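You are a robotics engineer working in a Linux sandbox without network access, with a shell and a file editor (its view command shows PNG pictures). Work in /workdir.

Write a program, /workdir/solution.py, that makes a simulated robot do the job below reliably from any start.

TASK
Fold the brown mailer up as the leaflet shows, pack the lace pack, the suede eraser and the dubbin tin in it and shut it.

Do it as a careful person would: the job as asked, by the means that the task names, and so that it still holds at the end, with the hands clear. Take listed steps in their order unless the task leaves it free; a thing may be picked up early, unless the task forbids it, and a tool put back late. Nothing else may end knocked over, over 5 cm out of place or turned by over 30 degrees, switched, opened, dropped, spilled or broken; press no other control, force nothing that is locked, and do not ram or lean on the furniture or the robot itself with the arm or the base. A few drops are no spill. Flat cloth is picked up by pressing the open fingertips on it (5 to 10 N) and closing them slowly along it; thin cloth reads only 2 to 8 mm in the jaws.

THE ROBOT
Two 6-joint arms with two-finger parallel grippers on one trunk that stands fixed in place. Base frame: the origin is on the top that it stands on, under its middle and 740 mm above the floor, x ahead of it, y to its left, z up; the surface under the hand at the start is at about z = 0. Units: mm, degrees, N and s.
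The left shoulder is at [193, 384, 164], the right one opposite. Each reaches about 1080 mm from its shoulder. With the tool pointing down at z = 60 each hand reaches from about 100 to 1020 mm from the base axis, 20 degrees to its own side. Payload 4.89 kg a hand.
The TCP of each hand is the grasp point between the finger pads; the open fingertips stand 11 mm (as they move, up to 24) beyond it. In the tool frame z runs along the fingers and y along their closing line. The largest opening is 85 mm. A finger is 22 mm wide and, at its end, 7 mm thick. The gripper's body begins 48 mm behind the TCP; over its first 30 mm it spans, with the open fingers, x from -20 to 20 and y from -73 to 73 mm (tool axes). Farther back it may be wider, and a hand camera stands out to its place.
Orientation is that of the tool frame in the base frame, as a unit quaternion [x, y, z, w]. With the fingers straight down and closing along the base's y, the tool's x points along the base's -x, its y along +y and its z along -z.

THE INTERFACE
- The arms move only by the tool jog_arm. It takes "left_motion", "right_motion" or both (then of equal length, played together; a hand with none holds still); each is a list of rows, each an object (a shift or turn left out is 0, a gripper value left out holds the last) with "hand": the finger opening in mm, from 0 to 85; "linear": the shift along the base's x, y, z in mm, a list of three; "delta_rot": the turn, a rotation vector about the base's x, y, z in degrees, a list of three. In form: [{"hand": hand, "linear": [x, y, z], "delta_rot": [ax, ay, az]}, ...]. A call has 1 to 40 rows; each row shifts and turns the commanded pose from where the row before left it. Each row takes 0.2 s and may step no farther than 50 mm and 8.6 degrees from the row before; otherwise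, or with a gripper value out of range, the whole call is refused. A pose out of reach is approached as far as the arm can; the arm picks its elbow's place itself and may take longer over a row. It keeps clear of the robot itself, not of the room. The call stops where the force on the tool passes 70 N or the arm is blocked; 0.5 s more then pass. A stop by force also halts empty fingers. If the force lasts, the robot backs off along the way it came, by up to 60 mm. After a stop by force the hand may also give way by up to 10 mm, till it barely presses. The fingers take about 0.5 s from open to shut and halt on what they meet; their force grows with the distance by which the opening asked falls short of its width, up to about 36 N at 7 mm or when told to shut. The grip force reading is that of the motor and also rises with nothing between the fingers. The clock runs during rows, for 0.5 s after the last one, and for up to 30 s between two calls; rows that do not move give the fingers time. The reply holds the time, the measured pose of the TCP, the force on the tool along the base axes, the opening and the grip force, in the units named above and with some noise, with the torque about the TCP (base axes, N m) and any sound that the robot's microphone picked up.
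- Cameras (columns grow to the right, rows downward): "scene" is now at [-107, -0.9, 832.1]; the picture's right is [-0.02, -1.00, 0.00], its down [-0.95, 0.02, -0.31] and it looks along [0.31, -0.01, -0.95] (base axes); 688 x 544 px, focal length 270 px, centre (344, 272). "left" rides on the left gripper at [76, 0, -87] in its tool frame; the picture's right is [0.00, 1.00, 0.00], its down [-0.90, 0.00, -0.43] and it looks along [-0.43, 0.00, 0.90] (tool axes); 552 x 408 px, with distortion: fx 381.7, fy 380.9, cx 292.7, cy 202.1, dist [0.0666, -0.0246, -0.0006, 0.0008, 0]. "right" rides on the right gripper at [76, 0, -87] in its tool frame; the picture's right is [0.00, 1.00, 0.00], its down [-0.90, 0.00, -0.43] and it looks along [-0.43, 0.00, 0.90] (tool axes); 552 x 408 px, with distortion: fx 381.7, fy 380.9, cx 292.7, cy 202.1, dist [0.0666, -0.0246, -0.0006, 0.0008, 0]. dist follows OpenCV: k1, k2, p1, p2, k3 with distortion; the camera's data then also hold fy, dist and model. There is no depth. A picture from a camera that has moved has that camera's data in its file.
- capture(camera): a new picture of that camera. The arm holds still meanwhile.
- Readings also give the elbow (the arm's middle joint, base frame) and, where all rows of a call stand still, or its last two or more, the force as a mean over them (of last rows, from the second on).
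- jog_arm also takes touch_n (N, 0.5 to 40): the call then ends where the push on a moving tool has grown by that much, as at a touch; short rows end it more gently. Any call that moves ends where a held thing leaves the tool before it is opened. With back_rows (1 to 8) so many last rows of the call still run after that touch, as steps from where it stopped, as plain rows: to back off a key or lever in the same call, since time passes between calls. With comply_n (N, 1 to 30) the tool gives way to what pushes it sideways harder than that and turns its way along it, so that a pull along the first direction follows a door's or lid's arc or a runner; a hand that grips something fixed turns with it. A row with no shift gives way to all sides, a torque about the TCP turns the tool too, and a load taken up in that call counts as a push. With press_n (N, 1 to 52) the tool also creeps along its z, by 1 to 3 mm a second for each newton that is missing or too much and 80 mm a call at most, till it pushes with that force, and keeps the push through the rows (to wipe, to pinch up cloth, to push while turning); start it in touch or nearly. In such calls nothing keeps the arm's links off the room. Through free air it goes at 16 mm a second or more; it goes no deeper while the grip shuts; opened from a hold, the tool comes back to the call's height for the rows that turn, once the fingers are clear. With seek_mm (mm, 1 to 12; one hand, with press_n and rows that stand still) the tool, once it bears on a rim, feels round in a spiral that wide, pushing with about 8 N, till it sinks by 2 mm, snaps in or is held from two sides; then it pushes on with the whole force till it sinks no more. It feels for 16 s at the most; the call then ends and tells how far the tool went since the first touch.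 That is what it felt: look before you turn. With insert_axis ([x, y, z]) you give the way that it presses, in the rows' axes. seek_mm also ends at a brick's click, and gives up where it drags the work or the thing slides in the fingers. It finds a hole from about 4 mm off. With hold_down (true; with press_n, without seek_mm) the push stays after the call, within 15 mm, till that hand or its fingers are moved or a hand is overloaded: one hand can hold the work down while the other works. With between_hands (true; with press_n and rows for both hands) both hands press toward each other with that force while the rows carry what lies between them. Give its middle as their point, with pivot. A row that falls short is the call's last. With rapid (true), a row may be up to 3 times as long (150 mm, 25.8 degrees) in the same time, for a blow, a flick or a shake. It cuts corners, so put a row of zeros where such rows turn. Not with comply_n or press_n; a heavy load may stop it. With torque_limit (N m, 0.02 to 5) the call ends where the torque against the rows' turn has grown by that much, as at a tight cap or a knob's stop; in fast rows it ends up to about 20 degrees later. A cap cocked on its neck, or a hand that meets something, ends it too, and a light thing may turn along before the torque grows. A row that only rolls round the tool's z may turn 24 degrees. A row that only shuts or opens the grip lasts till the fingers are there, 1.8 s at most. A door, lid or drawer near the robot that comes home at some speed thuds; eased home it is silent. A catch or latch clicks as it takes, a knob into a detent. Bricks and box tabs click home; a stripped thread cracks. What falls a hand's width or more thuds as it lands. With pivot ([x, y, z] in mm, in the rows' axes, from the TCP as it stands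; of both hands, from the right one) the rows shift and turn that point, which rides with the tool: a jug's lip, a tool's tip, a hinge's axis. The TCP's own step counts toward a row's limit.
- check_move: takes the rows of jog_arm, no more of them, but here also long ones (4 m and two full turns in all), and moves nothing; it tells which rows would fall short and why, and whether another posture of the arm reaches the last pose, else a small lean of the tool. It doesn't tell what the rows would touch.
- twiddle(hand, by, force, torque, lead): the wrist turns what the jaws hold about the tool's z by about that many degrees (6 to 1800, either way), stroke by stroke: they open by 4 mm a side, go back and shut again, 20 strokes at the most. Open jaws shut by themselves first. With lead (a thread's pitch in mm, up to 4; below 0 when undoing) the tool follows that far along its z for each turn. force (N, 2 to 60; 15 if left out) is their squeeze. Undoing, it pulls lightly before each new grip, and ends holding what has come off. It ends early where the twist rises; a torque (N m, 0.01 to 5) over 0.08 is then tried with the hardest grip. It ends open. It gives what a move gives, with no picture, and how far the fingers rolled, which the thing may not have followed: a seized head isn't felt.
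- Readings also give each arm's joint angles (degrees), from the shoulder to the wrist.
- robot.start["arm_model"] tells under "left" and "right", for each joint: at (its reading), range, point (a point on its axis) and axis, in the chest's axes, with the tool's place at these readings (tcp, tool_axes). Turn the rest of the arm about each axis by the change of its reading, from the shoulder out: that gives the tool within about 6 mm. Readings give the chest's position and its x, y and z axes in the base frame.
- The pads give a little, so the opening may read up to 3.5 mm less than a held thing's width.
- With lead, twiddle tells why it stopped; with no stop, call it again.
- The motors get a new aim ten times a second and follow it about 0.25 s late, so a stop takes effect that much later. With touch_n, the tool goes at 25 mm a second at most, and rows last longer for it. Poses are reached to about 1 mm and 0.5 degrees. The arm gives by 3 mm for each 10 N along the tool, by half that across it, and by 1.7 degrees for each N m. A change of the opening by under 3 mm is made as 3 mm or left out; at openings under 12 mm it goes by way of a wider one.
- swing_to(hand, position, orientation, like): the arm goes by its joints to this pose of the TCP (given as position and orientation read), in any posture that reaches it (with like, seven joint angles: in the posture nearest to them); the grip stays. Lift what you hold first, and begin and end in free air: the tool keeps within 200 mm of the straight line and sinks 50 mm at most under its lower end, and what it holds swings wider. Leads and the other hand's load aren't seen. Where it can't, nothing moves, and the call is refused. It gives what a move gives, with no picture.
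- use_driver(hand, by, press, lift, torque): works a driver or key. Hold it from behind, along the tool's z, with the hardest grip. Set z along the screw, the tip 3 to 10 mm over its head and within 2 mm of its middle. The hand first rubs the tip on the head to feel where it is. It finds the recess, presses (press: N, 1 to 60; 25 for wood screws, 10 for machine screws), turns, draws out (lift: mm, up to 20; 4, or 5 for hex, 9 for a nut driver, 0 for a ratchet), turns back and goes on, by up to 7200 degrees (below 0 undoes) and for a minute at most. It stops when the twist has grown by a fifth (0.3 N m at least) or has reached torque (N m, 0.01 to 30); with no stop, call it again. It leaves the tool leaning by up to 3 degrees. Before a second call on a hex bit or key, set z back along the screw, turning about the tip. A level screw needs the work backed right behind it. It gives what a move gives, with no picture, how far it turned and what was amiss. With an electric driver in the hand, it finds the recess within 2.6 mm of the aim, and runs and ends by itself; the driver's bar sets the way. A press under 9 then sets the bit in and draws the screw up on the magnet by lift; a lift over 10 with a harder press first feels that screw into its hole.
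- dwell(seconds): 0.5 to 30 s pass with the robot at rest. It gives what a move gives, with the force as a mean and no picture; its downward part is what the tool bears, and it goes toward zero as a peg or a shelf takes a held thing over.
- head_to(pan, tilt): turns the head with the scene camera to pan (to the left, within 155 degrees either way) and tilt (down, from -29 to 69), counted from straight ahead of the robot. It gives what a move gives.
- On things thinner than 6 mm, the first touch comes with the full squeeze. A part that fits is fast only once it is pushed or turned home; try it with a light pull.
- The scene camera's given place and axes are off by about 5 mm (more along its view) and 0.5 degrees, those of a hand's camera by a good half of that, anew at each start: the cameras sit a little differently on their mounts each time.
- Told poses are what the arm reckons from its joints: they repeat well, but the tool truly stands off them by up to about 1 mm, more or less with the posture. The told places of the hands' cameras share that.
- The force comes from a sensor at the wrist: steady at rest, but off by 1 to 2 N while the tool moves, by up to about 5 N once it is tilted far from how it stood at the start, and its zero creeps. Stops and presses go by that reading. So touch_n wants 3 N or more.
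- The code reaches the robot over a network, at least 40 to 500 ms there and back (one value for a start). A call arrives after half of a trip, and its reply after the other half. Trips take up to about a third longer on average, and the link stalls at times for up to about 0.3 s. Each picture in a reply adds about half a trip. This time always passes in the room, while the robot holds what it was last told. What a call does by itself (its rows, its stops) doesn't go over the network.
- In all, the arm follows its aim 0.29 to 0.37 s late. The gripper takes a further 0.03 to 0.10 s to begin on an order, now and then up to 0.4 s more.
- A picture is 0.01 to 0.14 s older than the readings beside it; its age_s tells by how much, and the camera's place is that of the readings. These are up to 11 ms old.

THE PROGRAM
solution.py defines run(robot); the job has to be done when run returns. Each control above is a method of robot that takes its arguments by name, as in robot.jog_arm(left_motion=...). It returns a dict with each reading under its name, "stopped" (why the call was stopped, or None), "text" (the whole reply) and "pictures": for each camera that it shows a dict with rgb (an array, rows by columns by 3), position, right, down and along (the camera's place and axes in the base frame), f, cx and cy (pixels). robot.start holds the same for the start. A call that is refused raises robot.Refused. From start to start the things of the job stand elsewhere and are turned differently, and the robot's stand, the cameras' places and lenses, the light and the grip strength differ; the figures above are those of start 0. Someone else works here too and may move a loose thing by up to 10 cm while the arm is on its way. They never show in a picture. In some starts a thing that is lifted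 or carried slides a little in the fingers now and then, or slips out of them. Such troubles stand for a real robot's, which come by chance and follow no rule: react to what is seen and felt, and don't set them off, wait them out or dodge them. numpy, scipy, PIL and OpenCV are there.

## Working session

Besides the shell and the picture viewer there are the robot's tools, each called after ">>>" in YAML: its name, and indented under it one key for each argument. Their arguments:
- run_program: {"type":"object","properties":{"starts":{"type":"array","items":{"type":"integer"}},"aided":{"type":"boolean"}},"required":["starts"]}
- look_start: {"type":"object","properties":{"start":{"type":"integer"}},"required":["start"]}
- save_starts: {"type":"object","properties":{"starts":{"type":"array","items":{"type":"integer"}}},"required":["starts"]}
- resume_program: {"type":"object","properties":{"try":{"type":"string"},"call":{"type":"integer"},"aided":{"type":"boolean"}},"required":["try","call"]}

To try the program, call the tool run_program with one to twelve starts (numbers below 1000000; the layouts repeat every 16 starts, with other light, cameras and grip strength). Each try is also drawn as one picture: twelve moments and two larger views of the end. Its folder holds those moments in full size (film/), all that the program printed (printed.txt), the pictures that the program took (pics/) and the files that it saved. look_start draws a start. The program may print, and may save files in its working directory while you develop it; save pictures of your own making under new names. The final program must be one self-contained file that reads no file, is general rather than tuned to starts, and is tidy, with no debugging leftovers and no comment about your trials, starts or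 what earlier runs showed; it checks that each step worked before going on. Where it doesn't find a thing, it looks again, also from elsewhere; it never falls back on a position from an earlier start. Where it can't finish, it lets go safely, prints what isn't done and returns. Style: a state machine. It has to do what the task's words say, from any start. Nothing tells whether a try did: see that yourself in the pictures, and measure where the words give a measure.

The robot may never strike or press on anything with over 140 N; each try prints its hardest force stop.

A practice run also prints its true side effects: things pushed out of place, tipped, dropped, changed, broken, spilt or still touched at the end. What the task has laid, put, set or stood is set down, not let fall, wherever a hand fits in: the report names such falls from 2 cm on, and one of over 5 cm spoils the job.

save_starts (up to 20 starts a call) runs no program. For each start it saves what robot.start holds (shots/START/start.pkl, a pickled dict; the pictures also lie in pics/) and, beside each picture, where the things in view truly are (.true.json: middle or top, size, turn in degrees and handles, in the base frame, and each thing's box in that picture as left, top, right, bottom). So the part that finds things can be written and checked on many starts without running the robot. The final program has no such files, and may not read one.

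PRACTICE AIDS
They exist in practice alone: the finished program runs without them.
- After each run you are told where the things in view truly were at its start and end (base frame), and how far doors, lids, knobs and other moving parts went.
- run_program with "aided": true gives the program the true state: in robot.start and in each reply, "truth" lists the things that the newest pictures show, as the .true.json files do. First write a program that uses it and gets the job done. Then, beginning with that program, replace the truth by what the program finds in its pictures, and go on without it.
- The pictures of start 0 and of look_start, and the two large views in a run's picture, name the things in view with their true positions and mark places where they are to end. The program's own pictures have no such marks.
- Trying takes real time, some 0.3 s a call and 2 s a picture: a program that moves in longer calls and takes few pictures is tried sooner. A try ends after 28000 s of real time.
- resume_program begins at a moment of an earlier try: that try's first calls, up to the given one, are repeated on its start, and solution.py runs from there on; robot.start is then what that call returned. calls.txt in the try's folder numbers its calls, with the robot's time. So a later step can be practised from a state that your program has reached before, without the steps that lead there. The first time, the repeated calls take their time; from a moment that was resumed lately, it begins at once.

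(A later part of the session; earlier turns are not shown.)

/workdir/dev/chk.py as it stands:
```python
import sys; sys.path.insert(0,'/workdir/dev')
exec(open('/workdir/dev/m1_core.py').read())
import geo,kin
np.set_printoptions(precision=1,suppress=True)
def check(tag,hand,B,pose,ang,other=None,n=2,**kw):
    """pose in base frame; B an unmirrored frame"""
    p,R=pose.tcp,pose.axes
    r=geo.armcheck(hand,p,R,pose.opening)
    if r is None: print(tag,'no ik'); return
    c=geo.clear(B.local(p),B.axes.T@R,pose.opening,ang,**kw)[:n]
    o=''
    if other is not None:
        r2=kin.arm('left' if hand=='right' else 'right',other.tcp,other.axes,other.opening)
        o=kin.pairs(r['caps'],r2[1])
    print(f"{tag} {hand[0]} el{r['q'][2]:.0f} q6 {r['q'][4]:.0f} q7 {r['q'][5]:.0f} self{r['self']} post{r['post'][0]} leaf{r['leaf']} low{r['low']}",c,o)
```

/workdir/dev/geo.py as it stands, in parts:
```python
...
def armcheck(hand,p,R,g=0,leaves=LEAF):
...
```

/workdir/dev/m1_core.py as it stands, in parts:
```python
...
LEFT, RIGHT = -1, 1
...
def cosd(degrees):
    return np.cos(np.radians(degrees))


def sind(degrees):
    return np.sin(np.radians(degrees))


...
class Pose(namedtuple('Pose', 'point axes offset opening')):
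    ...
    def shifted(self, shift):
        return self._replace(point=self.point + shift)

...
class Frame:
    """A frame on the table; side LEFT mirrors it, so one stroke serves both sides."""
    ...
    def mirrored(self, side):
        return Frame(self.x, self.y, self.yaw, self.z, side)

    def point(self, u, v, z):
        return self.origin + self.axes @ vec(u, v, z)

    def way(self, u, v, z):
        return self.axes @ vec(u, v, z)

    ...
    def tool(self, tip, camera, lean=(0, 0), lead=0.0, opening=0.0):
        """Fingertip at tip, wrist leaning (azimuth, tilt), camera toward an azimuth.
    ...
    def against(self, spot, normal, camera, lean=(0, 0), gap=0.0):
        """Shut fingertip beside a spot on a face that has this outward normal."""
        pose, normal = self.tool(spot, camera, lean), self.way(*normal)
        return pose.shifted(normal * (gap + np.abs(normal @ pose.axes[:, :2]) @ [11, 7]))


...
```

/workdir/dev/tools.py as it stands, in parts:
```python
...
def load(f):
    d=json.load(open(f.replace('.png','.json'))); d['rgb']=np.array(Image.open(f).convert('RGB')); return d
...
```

```bash
cd /workdir
cat > dev/t7.py <<'EOF'
from chk import *
import itertools
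def ear_pose(M,end,a,d,az,tilt=45):
    return M.against((85+d*cosd(a)+1.6*sind(a), end*(51.5-d*sind(a)+1.6*cosd(a)), 16),(sind(a),end*cosd(a),0),az,(az,tilt))
def ev(hand,poses):
    o=[]
    for p in poses:
        r=geo.armcheck(hand,p.tcp,p.axes,p.opening)
        o.append((r['q'][2],r['self'][0],r['leaf'],r['post'][0]) if r else (999,-99,-99,-99))
    o=np.array(o); return f"el{o[:,0].max():.0f} s{o[:,1].min():.0f} lf{o[:,2].min():.0f} p{o[:,3].min():.0f}"
def ears(M):
    b=[ear_pose(M,1,-25,38,10).shifted(M.way(0,4,0))]+[ear_pose(M,1,a,34,np.interp(a,[45,135],[10,-8])) for a in (45,90,135)]
    f=[ear_pose(M,-1,-25,38,5).shifted(M.way(0,-4,0))]+[ear_pose(M,-1,a,34,np.interp(a,[45,135],[5,10])) for a in (45,90,135)]
    return b,f
for P in ((278,-80,-72),(272,-62,-62),(285,-70,-66),(280,-65,-68),(290,-75,-70)):
    B=Frame(*P); M=B.mirrored(LEFT); b,f=ears(B)
    print(P,'BE',ev('right',b),'FE',ev('right',f),'| panel',ev('left',[M.tool((158,0,3.2),20,(20,28),lead=11)]),'lift',ev('left',[B.tool((-35,-138,0),-90,lead=-11)]),'hook',ev('right',[B.tool((-30,-134,8),-90,lead=-11)]),'corners',M.point(246,46,0)[:2],M.point(246,-46,0)[:2])
for P in ((297,-75,-95),(305,-75,-98),(300,-75,-102),(310,-70,-92)):
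    B=Frame(*P); M=B.mirrored(LEFT); b,f=ears(M)
    print(P,'BE',ev('left',b),'FE',ev('left',f),'corners',M.point(246,46,0)[:2],M.point(246,-46,0)[:2],'Rend',B.point(246,-46,0)[:2])
B=Frame(285,-70,-66)
for a in (-20,0,45,90,110,135): check(a,'right',B,ear_pose(B,-1,a,34,np.interp(a,[45,135],[5,10])),dict(B=85,F=88,RBE=68,RFE=a),tipskip=('RFE',),n=3)
EOF
cd dev; python3 t7.py; python3 - <<'EOF'
import json,glob
for k in range(16):
    for f in glob.glob(f'/workdir/shots/{k}/pics/*.true.json'):
        d=json.load(open(f))
        for t in (d if isinstance(d,list) else d.get('things',[])):
            if 'tray' in t['name']: print(k,t)
EOF
```

```text
(278, -80, -72) BE el153 s67 lf-2 p186 FE el157 s45 lf54 p186 | panel el156 s49 lf150 p138 lift el120 s84 lf272 p52 hook el147 s84 lf270 p55 corners [245.7 168.2] [158.2 139.7]
(272, -62, -62) BE el146 s75 lf-2 p182 FE el150 s77 lf29 p183 | panel el161 s16 lf187 p109 lift el118 s84 lf274 p50 hook el148 s84 lf272 p53 corners [197.1 176.8] [115.9 133.6]
(285, -70, -66) BE el147 s75 lf-2 p183 FE el151 s77 lf27 p183 | panel el159 s34 lf164 p128 lift el118 s84 lf264 p58 hook el148 s84 lf262 p62 corners [227.  173.4] [142.9 136. ]
(280, -65, -68) BE el150 s75 lf-1 p183 FE el154 s69 lf37 p183 | panel el159 s30 lf164 p134 lift el120 s84 lf269 p50 hook el147 s84 lf267 p53 corners [230.5 180.3] [145.2 145.9]
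(290, -75, -70) BE el150 s75 lf-2 p185 FE el154 s67 lf36 p184 | panel el156 s48 lf147 p143 lift el119 s84 lf260 p61 hook el147 s84 lf259 p64 corners [249.1 171.9] [162.6 140.4]
(297, -75, -95) BE el148 s70 lf-1 p181 FE el160 s22 lf81 p151 corners [364.3 166.1] [272.6 174.1] Rend [ 229.7 -316.1]
(305, -75, -98) BE el145 s72 lf-1 p181 FE el157 s40 lf68 p169 corners [384.8 162.2] [293.7 175. ] Rend [ 225.2 -312.2]
(300, -75, -102) BE el144 s73 lf-1 p181 FE el155 s55 lf61 p180 corners [396.1 156.1] [306.2 175.2] Rend [ 203.9 -306.1]
(310, -70, -92) BE el148 s69 lf0 p181 FE el161 s18 lf77 p153 corners [364.6 174.2] [272.6 177.5] Rend [ 255.4 -314.2]
-20 r el150 q6 60 q7 -145 self(78.0, 'w3-fa') post197.0 leaf80 low122 [(-1.5, 'RFE', 'fin'), (13.2, 'RO', 'fin'), (18.6, 'RI', 'cam')] 
0 r el148 q6 60 q7 -144 self(78.0, 'w3-fa') post196.0 leaf68 low122 [(-1.6, 'RFE', 'fin'), (5.0, 'RO', 'fin'), (18.7, 'table', 'cam')] 
45 r el145 q6 58 q7 -141 self(78.0, 'w3-fa') post192.0 leaf46 low122 [(3.6, 'RFE', 'fin'), (5.0, 'RO', 'fin'), (18.7, 'table', 'cam')] 
90 r el142 q6 56 q7 -138 self(77.0, 'w3-fa') post186.0 leaf27 low122 [(5.0, 'RO', 'fin'), (5.5, 'RBE', 'link'), (10.4, 'RFE', 'fin')] 
110 r el142 q6 56 q7 -137 self(77.0, 'w3-fa') post184.0 leaf31 low122 [(-1.0, 'RBE', 'link'), (5.0, 'RO', 'fin'), (5.4, 'floor', 'fin')] 
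135 r el142 q6 55 q7 -136 self(77.0, 'w3-fa') post183.0 leaf38 low122 [(-1.2, 'RBE', 'link'), (5.0, 'floor', 'fin'), (5.7, 'RW', 'link')] 
```

```bash
cd /workdir; ls; cat build.sh; wc -l dev/*.py
```

```text
__pycache__
build.sh
dev
pics
runs
shots
solution.py
start0
tmp
#!/bin/sh
cd /workdir && cat dev/m1_core.py dev/m3_steps.py dev/d_rig.py dev/$1.py > solution.py && python3 -m py_compile solution.py
   88 dev/base.py
   15 dev/chk.py
   44 dev/d_rig.py
   27 dev/e1.py
    7 dev/e2.py
    8 dev/e3.py
   16 dev/e4.py
   28 dev/e5.py
   15 dev/e6.py
    9 dev/e7.py
   12 dev/e8.py
   90 dev/geo.py
   55 dev/kin.py
   15 dev/lay.py
  197 dev/m1_core.py
  163 dev/m3_steps.py
   16 dev/mont.py
   21 dev/p1.py
   22 dev/p2.py
   28 dev/p3.py
   24 dev/p4.py
   39 dev/p5.py
   19 dev/p6.py
   29 dev/p7.py
   16 dev/p8.py
   19 dev/t1.py
   27 dev/t2.py
   26 dev/t3.py
   19 dev/t4.py
   16 dev/t5.py
   16 dev/t6.py
   22 dev/t7.py
   28 dev/tools.py
 1176 total
```

```bash
cd /workdir; cat dev/m1_core.py
```

```text
"""Fold the mailer, pack the three goods and shut the lid."""
from collections import namedtuple

import cv2
import numpy as np
from scipy.optimize import least_squares
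from scipy.spatial.transform import Rotation

X, Y, Z = np.eye(3)
LEFT, RIGHT = -1, 1


class Failed(Exception):
    """A step did not work and cannot be mended."""


class Slipped(Failed):
    """The fingers lost what they held."""


# ---------------------------------------------------------------- poses

def vec(*values):
    return np.array(values, float)


def unit(v):
    return v / np.linalg.norm(v)


def cosd(degrees):
    return np.cos(np.radians(degrees))


def sind(degrees):
    return np.sin(np.radians(degrees))


def bearing(azimuth, tilt=90):
    """Unit vector that leans from the vertical by tilt toward an azimuth."""
    return vec(cosd(azimuth) * sind(tilt), sind(azimuth) * sind(tilt), cosd(tilt))


def fingertip(opening):
    """How far the fingertips stand beyond the TCP."""
    return np.interp(opening, [0, 20, 40, 60, 85], [23.8, 23.9, 22.5, 18.9, 10.8])


class Pose(namedtuple('Pose', 'point axes offset opening')):
    """A point of the tool (offset, in tool axes) at a place, with the jaws' opening."""

    @property
    def tcp(self):
        return self.point - self.axes @ self.offset

    def shifted(self, shift):
        return self._replace(point=self.point + shift)

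    def at_height(self, z):
        return self.shifted((z - self.point[2]) * Z)


class Frame:
    """A frame on the table; side LEFT mirrors it, so one stroke serves both sides."""

    def __init__(self, x, y, yaw, z=0.0, side=RIGHT):
        self.x, self.y, self.yaw, self.z = x, y, yaw, z
        self.origin = vec(x, y, z)
        self.axes = np.column_stack([side * bearing(yaw), bearing(yaw + 90), Z])

    def mirrored(self, side):
        return Frame(self.x, self.y, self.yaw, self.z, side)

    def point(self, u, v, z):
        return self.origin + self.axes @ vec(u, v, z)

    def way(self, u, v, z):
        return self.axes @ vec(u, v, z)

    def local(self, point):
        return (point - self.origin) @ self.axes

    def tool(self, tip, camera, lean=(0, 0), lead=0.0, opening=0.0):
        """Fingertip at tip, wrist leaning (azimuth, tilt), camera toward an azimuth.

        lead moves the reference point along the tool's x, to an edge of the fingertip."""
        z = -self.axes @ bearing(*lean)
        x = self.axes @ bearing(camera)
        x = unit(x - z * (x @ z))
        return Pose(self.point(*tip), np.column_stack([x, np.cross(z, x), z]),
                    vec(lead, 0, fingertip(opening)), opening)

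    def against(self, spot, normal, camera, lean=(0, 0), gap=0.0):
        """Shut fingertip beside a spot on a face that has this outward normal."""
        pose, normal = self.tool(spot, camera, lean), self.way(*normal)
        return pose.shifted(normal * (gap + np.abs(normal @ pose.axes[:, :2]) @ [11, 7]))


BASE = Frame(0, 0, 0)


# ---------------------------------------------------------------- hands

class Hand:
    """One arm, moved along lists of poses."""

    def __init__(self, rig, name):
        self.rig, self.name = rig, name
        self.aim = self.measured()._replace(opening=rig.reading[name + '_opening'])

    def read(self, what):
        return np.array(self.rig.reading[f'{self.name}_{what}'], float)

    def measured(self, like=None):
        """The pose that the arm reports, referred to the same tool point as like."""
        axes = Rotation.from_quat(self.read('orientation')).as_matrix()
        offset, opening = (like.offset, like.opening) if like else (np.zeros(3), 0.0)
        return Pose(self.read('position') + axes @ offset, axes, offset, opening)

    def rows(self, poses, step, turn):
        rows, last = [], self.aim
        for pose in poses:
            start = last.tcp + last.axes @ pose.offset
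            spin = Rotation.from_matrix(pose.axes @ last.axes.T).as_rotvec(degrees=True)
            count = int(max(np.linalg.norm(pose.point - start) / step, np.linalg.norm(spin) / turn)) + 1
            tcp = last.tcp
            for share in np.arange(1, count + 1) / count:
                axes = Rotation.from_rotvec(spin * share, degrees=True).as_matrix() @ last.axes
                reached = start + share * (pose.point - start) - axes @ pose.offset
                opening = last.opening + share * (pose.opening - last.opening)
                rows.append({'linear': (reached - tcp).tolist(), 'delta_rot': (spin / count).tolist(),
                             'hand': float(np.clip(opening, 0, 85))})
                tcp = reached
            last = pose
        return rows

    def jog(self, rows, **options):
        self.rig.reading = self.rig.robot.jog_arm(**{self.name + '_motion': rows}, **options)
        return self.rig.reading['stopped']

    def move(self, *poses, step=40.0, turn=8.0):
        """Follow the poses, step mm a row."""
        rows = self.rows(poses, step, turn)
        for first in range(0, len(rows), 40):
            stopped = self.jog(rows[first:first + 40])
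            if stopped:
                self.aim = self.measured(poses[-1])
                raise (Slipped if 'left the tool' in stopped else Failed)(f'{self.name} arm {stopped}')
        self.aim = poses[-1]

    def leave(self, pose, step=20.0):
        """Draw away from what the fingers touch."""
        try:
            self.fly(pose, step=step)
        except Slipped:
            self.fly(pose, step=step)

    def fly(self, *poses, step=40.0):
        """Move to a pose in free air and check that the arm got there."""
        for _ in range(3):
            self.move(*poses, step=step)
            goal, self.aim = poses[-1], self.measured(poses[-1])
            if np.linalg.norm(self.aim.point - goal.point) < 1.2:
                return
            poses = [goal]
        if np.linalg.norm(self.aim.point - goal.point) > 4:
            raise Failed(f'the {self.name} arm cannot reach {goal.point.round()}')

    def feel(self, pose, force=3.0, step=1.0):
        """Move toward the pose till the tool touches; the point reached, or None."""
        touched = self.jog(self.rows([pose], step, 8.0)[:40], touch_n=force)
        self.aim = self.measured(pose)
        return self.aim.point if touched else None

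    def bear(self, force):
        """Press down on what the fingertips touch, and keep the push."""
        self.jog([{}] * 6, press_n=force, hold_down=True, insert_axis=[0, 0, -1])
        self.aim = self.measured(self.aim)

    def hold(self, pose, force):
        """Come down on the card and keep it pressed to the table."""
        self.fly(pose.shifted(12 * Z))
        if self.feel(pose.shifted(-8 * Z), 4) is None:
            raise Failed('there is no card to hold')
        self.bear(force)

    def preload(self, way, force):
        """Advance till the fingertip presses on what it touches, squarely and with this force."""
        idle = self.read('wrist_force')
        for _ in range(10):
            lack = (force * way + self.read('wrist_force') - idle) * [1, 1, 0]
            if np.linalg.norm(lack) < 1:
                break
            self.move(self.aim.shifted(unit(lack) * np.clip(0.4 * np.linalg.norm(lack), 0.5, 2.5)), step=1)
        return self.measured(self.aim).point
```

```bash
cd /workdir; cat dev/m3_steps.py; cat dev/d_rig.py; cat dev/e6.py; cat dev/e7.py
```

```text
# ---------------------------------------------------------------- strokes

HIGH = 300.0
HOLD_SPOT = (20, -10, 3.2)


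def friction_lift(hand, place, start, edge, path):
    """Put the fingertip on the table beside a cut edge, press on the edge, and carry it up."""


def lift_lid(r, B):
    L, R = r.left, r.right; M = B.mirrored(LEFT)
    hold = B.tool((40, -8, 7), -130, (-130, 18), opening=70)
    R.fly(R.aim._replace(opening=70).at_height(HIGH), hold.at_height(250))
    R.hold(hold, 50); r.log('held', R)
    v0 = 248
    P = lambda u, v, z, lean=0: M.tool((u, v, z), 0, (0, lean), lead=-11)
    L.fly(BASE.tool((330, 400, 280), 180), P(85, v0, 250), P(85, v0, 10))
    z0 = L.feel(P(85, v0, -6))[2]
    L.move(P(85, v0, z0 + .3))
    u0 = M.local(L.feel(P(62, v0, z0 + .3), step=.7))[0]; print(z0, u0)
    L.preload(M.way(-1, 0, 0), 7); u1 = M.local(L.aim.point)[0]; print(u1)
    rad = v0 - 3 - 51.5
    arc = lambda a: P(np.interp(a, [50, 100], [u1, u1 + 1.5]), 54.5 + rad * cosd(a) + 1.3 * sind(a), z0 + 1.6 + rad * sind(a) - 1.3 * cosd(a), np.interp(a, [15, 60], [0, 14]))
    L.move(arc(0), step=2); r.cap(); r.log('pre', L)
    for a in (26, 52, 78, 104):
        L.move(*[arc(q) for q in np.arange(a - 24, a + .1, 2)]); r.log(a, L)
    L.move(*[arc(q) for q in np.arange(102, 49, -2)]); r.log('down', L)
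    L.move(L.aim.shifted(M.way(30, 0, 0)), step=5); r.log('free', L, 2)
    L.fly(L.aim.shifted(M.way(80, 0, 0)).at_height(HIGH))


def touch(hand, pose, force=3):
    hand.fly(pose.shifted(10 * Z))
    if hand.feel(pose.shifted(-8 * Z), force) is None:
        raise Failed('there is no card under the finger')


def drag(r, B, goal):
    R = r.right
    touch(R, B.tool(HOLD_SPOT, 0, (-120, 20)))
    shift = (goal.origin - B.origin) * 1.25
    down = R.aim.shifted(-2 * Z)
    R.move(down, down, down.shifted(shift), step=5); r.log('dragged', R)
    R.leave(R.aim.shifted(12 * Z))


def turn(r, B, yaw):
    side = LEFT if yaw < B.yaw else RIGHT
    pusher, pin = r.hand(side), r.hand(-side)
    spot = lambda y, gap=0: Frame(B.x, B.y, y, side=side).tool((72.5 + gap, 205, 100), 0, (0, 14), lead=-11)
    pusher.fly(pusher.aim.at_height(HIGH), spot(B.yaw, 25).at_height(HIGH))
    hold = B.mirrored(-side).tool((0, 0, 3.2), 0)
    pin.fly(pin.aim.at_height(HIGH), hold.at_height(HIGH))
    pin.hold(hold, 4)
    pusher.fly(spot(B.yaw, 25))
    pusher.move(*[spot(y) for y in np.linspace(B.yaw, yaw, 12)], step=6); r.log('turned', pusher)
    pusher.leave(spot(yaw, 25)); pusher.fly(pusher.aim.at_height(HIGH))
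    pin.leave(pin.aim.shifted(30 * Z)); pin.fly(pin.aim.at_height(HIGH))


def hold_panel(r, B, side, force):
    hand = r.hand(side)
    pose = B.mirrored(side).tool((158, 0, 3.2), 20, (20, 28), lead=11)
    hand.fly(hand.aim.at_height(HIGH), pose.at_height(HIGH))
    hand.hold(pose, force)


def rise(hand):
    hand.leave(hand.aim.shifted(-30 * hand.aim.axes[:, 2]))
    hand.fly(hand.aim.at_height(HIGH))


def crease_back(r, B, force):
    R = r.right
    end = lambda a, cam, tilt: (lambda p: p.shifted(p.axes[:, 2] * 24))(B.against((10, 51.5 + 241 * cosd(a), 1.6 + 241 * sind(a)), (0, 1, 0), cam, (90, tilt)))
    face = lambda a, rad, tilt: B.against((10, 51.5 + rad * cosd(a) + 1.6 * sind(a), 1.6 + rad * sind(a) - 1.6 * cosd(a)), (0, sind(a), -cosd(a)), 70, (90, tilt))
    at = lambda a: face(a, 58, np.interp(a, [75, 100, 150], [45, 33, 0]))
    start = B.tool((10, 280, 112), 0)
    R.fly(start.at_height(HIGH), start)
    R.move(end(40, 0, 0), end(50, 20, 8), end(60, 45, 20), end(72, 70, 34), step=12)
    R.move(face(76, 190, 36), face(82, 150, 36), face(90, 105, 36), *[at(a) for a in np.linspace(100, 144, 12)], step=10); r.log('144', R)
    R.bear(force); R.bear(force); r.log('top', R)
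    R.leave(R.aim.shifted(10 * Z))
    R.move(*[at(a) for a in np.linspace(140, 75, 16)], step=8); r.log('back', R, 1)
    R.fly(R.aim.shifted(B.way(0, 40, 30))); R.fly(R.aim.shifted(B.way(0, 20, 230)))


def carry(r, B, goal, hand, lean=0):
    grip = lambda F, opening, up=0: F.tool((0, 51.5, 205 + up), 0 if hand is r.right else 180, opening=opening)._replace(offset=vec(0, 0, 23.8))
    hand.fly(hand.aim.at_height(HIGH), grip(B, 80).at_height(HIGH), grip(B, 80))
    hand.move(grip(B, 0), step=40); hand.jog([{'hand': 0}] * 3); r.log(('pinched', hand.read('opening')), hand)
    hand.move(grip(B, 0, 8), grip(goal, 0, 8), grip(goal, 0), step=8, turn=3); r.log('carried', hand)
    hand.move(grip(goal, 60)); hand.jog([{}] * 3)
    hand.leave(grip(goal, 60).at_height(HIGH))
    hand.aim = hand.aim._replace(opening=0)


def lift_front(r, B):
    L, R = r.left, r.right; u = -35
    hold = B.tool((35, -18, 3.2), 0, (0, 10), lead=11)
    R.fly(R.aim.at_height(HIGH), hold.at_height(HIGH)); R.hold(hold, 45)
    edge = lambda v, z: B.tool((u, v, z), -90, lead=-11)
    L.fly(edge(-138, HIGH), edge(-138, 10))
    z0 = L.feel(edge(-138, -6))[2]
    def lift(press, first, last):
        L.move(edge(-138, z0 + .4), step=2)
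        L.feel(edge(-116, z0 + .4), step=.7)
        v0 = B.local(L.preload(B.way(0, 1, 0), press))[1]; r.log(('pre', z0, v0, B.local(L.aim.point)), L)
        start, rad = L.aim, 76.5 - (B.local(L.aim.point)[1] - v0)
        arc = lambda a: vec(0, -rad * cosd(a) - 1.6 * sind(a), 76.5 * sind(a))
        L.move(*[start.shifted(B.way(*(arc(a) - arc(first)))) for a in np.arange(first, last + 1, 2)], step=4); r.log(last, L)
    lift(7, 0, 30)
    L.leave(edge(-138, 30), step=6); L.fly(edge(-138, 4)); r.log('let go', L)
    lift(4, 4, 60)
    L.leave(L.aim.shifted(B.way(0, -45, -30)), step=4); r.log('let go', L)
    L.fly(L.aim.at_height(HIGH))


def front_wall(r, B, force):
    R = r.right; u = -30
    edge = lambda a, below: B.tool((u, -51.5 - 75.5 * cosd(a) - 1.6 * sind(a), 76.5 * sind(a) - below), -90, lead=-11)
    R.fly(edge(0, -HIGH).shifted(B.way(0, -6, 0)), edge(0, -8).shifted(B.way(0, -6, 0)))
    face = lambda a, rad=58: B.against((u, -51.5 - rad * cosd(a) - 1.6 * sind(a), 1.6 + rad * sind(a) - 1.6 * cosd(a)), (0, -sind(a), -cosd(a)), -90, (-90, np.interp(a, [110, 150], [0, 10])))
    R.move(*[edge(a, 14) for a in np.arange(18, 75, 4)], face(90), step=6); r.log(90, R)
    R.move(*[face(a) for a in np.linspace(95, 144, 12)], step=8); r.log(144, R)
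    R.bear(force); R.bear(force); r.log(('top', B.local(R.aim.point)), R)
    R.leave(R.aim.shifted(10 * Z))
    R.move(*[face(a) for a in np.linspace(140, 90, 12)], edge(70, 14), step=8); r.log('back', R, 1)
    R.fly(R.aim.at_height(HIGH))


def back_ear(r, B, side, top):
    hand, M = r.hand(side), B.mirrored(side)
    def at(a, d=34):
        az = np.interp(a, [45, 135], [10, -8])
        return M.against((85 + d * cosd(a) + 1.6 * sind(a), 51.5 - d * sind(a) + 1.6 * cosd(a), 16), (sind(a), cosd(a), 0), az, (az, 45))
    start = at(-25, 38).shifted(M.way(0, 8, 0))
    out = start.shifted(M.way(70, 0, 50))
    hand.fly(out.at_height(HIGH), out, start); r.log('behind', hand)
    for a0, a1 in ((-20, 40), (45, 90), (95, top)):
        hand.move(*[at(a) for a in np.linspace(a0, a1, 10)], step=8); r.log(a1, hand)
    hand.move(*[at(a) for a in np.linspace(top, 40, 14)], step=8); r.log('back', hand, 1)
    hand.fly(hand.aim.shifted(M.way(50, -10, 40))); hand.fly(hand.aim.at_height(HIGH))


def front_ear(r, B, side):
    hand, M = r.hand(side), B.mirrored(side)
    def jaw(u, v, opening):
        """v: the inner face of the sweeping finger"""
        return M.tool((u, v - opening / 2, 50), 0, opening=opening)
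    start = jaw(120, -85, 0)
    hand.fly(start.at_height(HIGH), start); r.log('behind', hand)
    hand.move(jaw(120, -55, 0), jaw(119, -42, 5), step=6); r.log('a', hand)
    hand.move(jaw(107, -26, 30), jaw(97, -21, 45), step=6); r.log('b', hand)
    hand.move(jaw(80, -21, 45), step=6); r.log('c', hand)
    hand.move(jaw(62, -18, 45), jaw(56, -21, 42), step=6); r.log('d', hand)
    hand.move(jaw(54, -33, 24), step=3); r.log('e', hand)
    hand.move(jaw(54, -42, 12), step=3); hand.jog([{}] * 3); r.log('f', hand)
    hand.move(jaw(54, -21, 42), jaw(62, -18, 45), jaw(97, -21, 45), jaw(115, -30, 30), step=6); r.log('back', hand, 1)
    hand.fly(hand.aim.at_height(HIGH)); hand.aim = hand.aim._replace(opening=0)


class Counter:
    def __init__(s, robot): s.r, s.n, s.start, s.Refused = robot, 0, robot.start, robot.Refused
    def __getattr__(s, k):
        f = getattr(s.r, k)
        def g(**kw):
            s.n += 1; return f(**kw)
        return g


def truth(rep):
    return {t['name'].replace('brown mailer ', ''): t for t in rep.get('truth') or []}


def angles(rep):
    T = truth(rep); s = ''
    if 'brown mailer' in T: t = T['brown mailer']; s = f"M{t['centre']} y{t['yaw']} t{t['tilt']} | "
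    return s + ' '.join(f"{''.join(w[0] for w in n.split()).upper()}={t['now']:.0f}" for n, t in sorted(T.items()) if 'now' in t and 'door' not in n and abs(t['now']) > .7)


class Rig:
    def __init__(s, robot):
        s.robot = Counter(robot); s.reading = robot.start
        if 'left_position' not in s.reading: s.reading = s.robot.dwell(seconds=0.5)
        s.left, s.right = Hand(s, 'left'), Hand(s, 'right'); s.box = BASE

    def hand(s, side): return s.left if side == LEFT else s.right

    def look(s, c='scene'): s.cap(c); return s.true_box()

    def log(s, tag, hand=None, dw=0):
        if dw: s.reading = s.robot.dwell(seconds=dw)
        f = ('F', hand.read('wrist_force') @ s.box.axes) if hand else ()
        print(f'[{s.robot.n}]', tag, *f, angles(s.reading))

    def cap(s, c='scene'):
        r = s.robot.capture(camera=c); s.reading = dict(s.reading, truth=r.get('truth')); return r['pictures'][c]

    def true_box(s):
        t = truth(s.reading)['brown mailer']; s.box = Frame(t['centre'][0], t['centre'][1], t['yaw']); return s.box


np.set_printoptions(precision=1, suppress=True)
def run(robot):
    r = Rig(robot); L, R = r.left, r.right
    R.aim = R.aim._replace(opening=70); L.aim = L.aim._replace(opening=0)
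    R.leave(R.aim.shifted(40 * Z)); B = r.look()
    drag(r, B, Frame(210, -115, -85)); B = r.look()
    turn(r, B, -110); B = r.look(); r.log('turned')
    turn(r, B, -85); B = r.look(); r.log('turned')
    hold_panel(r, B, LEFT, 45); B = r.look()
    crease_back(r, B, 25)
    rise(L); B = r.look()
    carry(r, B, Frame(278, -80, -72), R); B = r.look(); r.log('P2a')
    hold_panel(r, B, LEFT, 45); B = r.look()
    front_wall(r, B, 25); B = r.look()
    back_ear(r, B, RIGHT, 135); B = r.look()
    front_ear(r, B, RIGHT); B = r.look()
def run(robot):
    r = Rig(robot); L, R = r.left, r.right
    R.aim = R.aim._replace(opening=0); L.aim = L.aim._replace(opening=0); B = r.look()
    lift_front(r, B)
    rise(R); B = r.look()
    hold_panel(r, B, LEFT, 45); B = r.look()
    front_wall(r, B, 31); B = r.look()
    back_ear(r, B, RIGHT, 135); B = r.look()
    front_ear(r, B, RIGHT); B = r.look()
```

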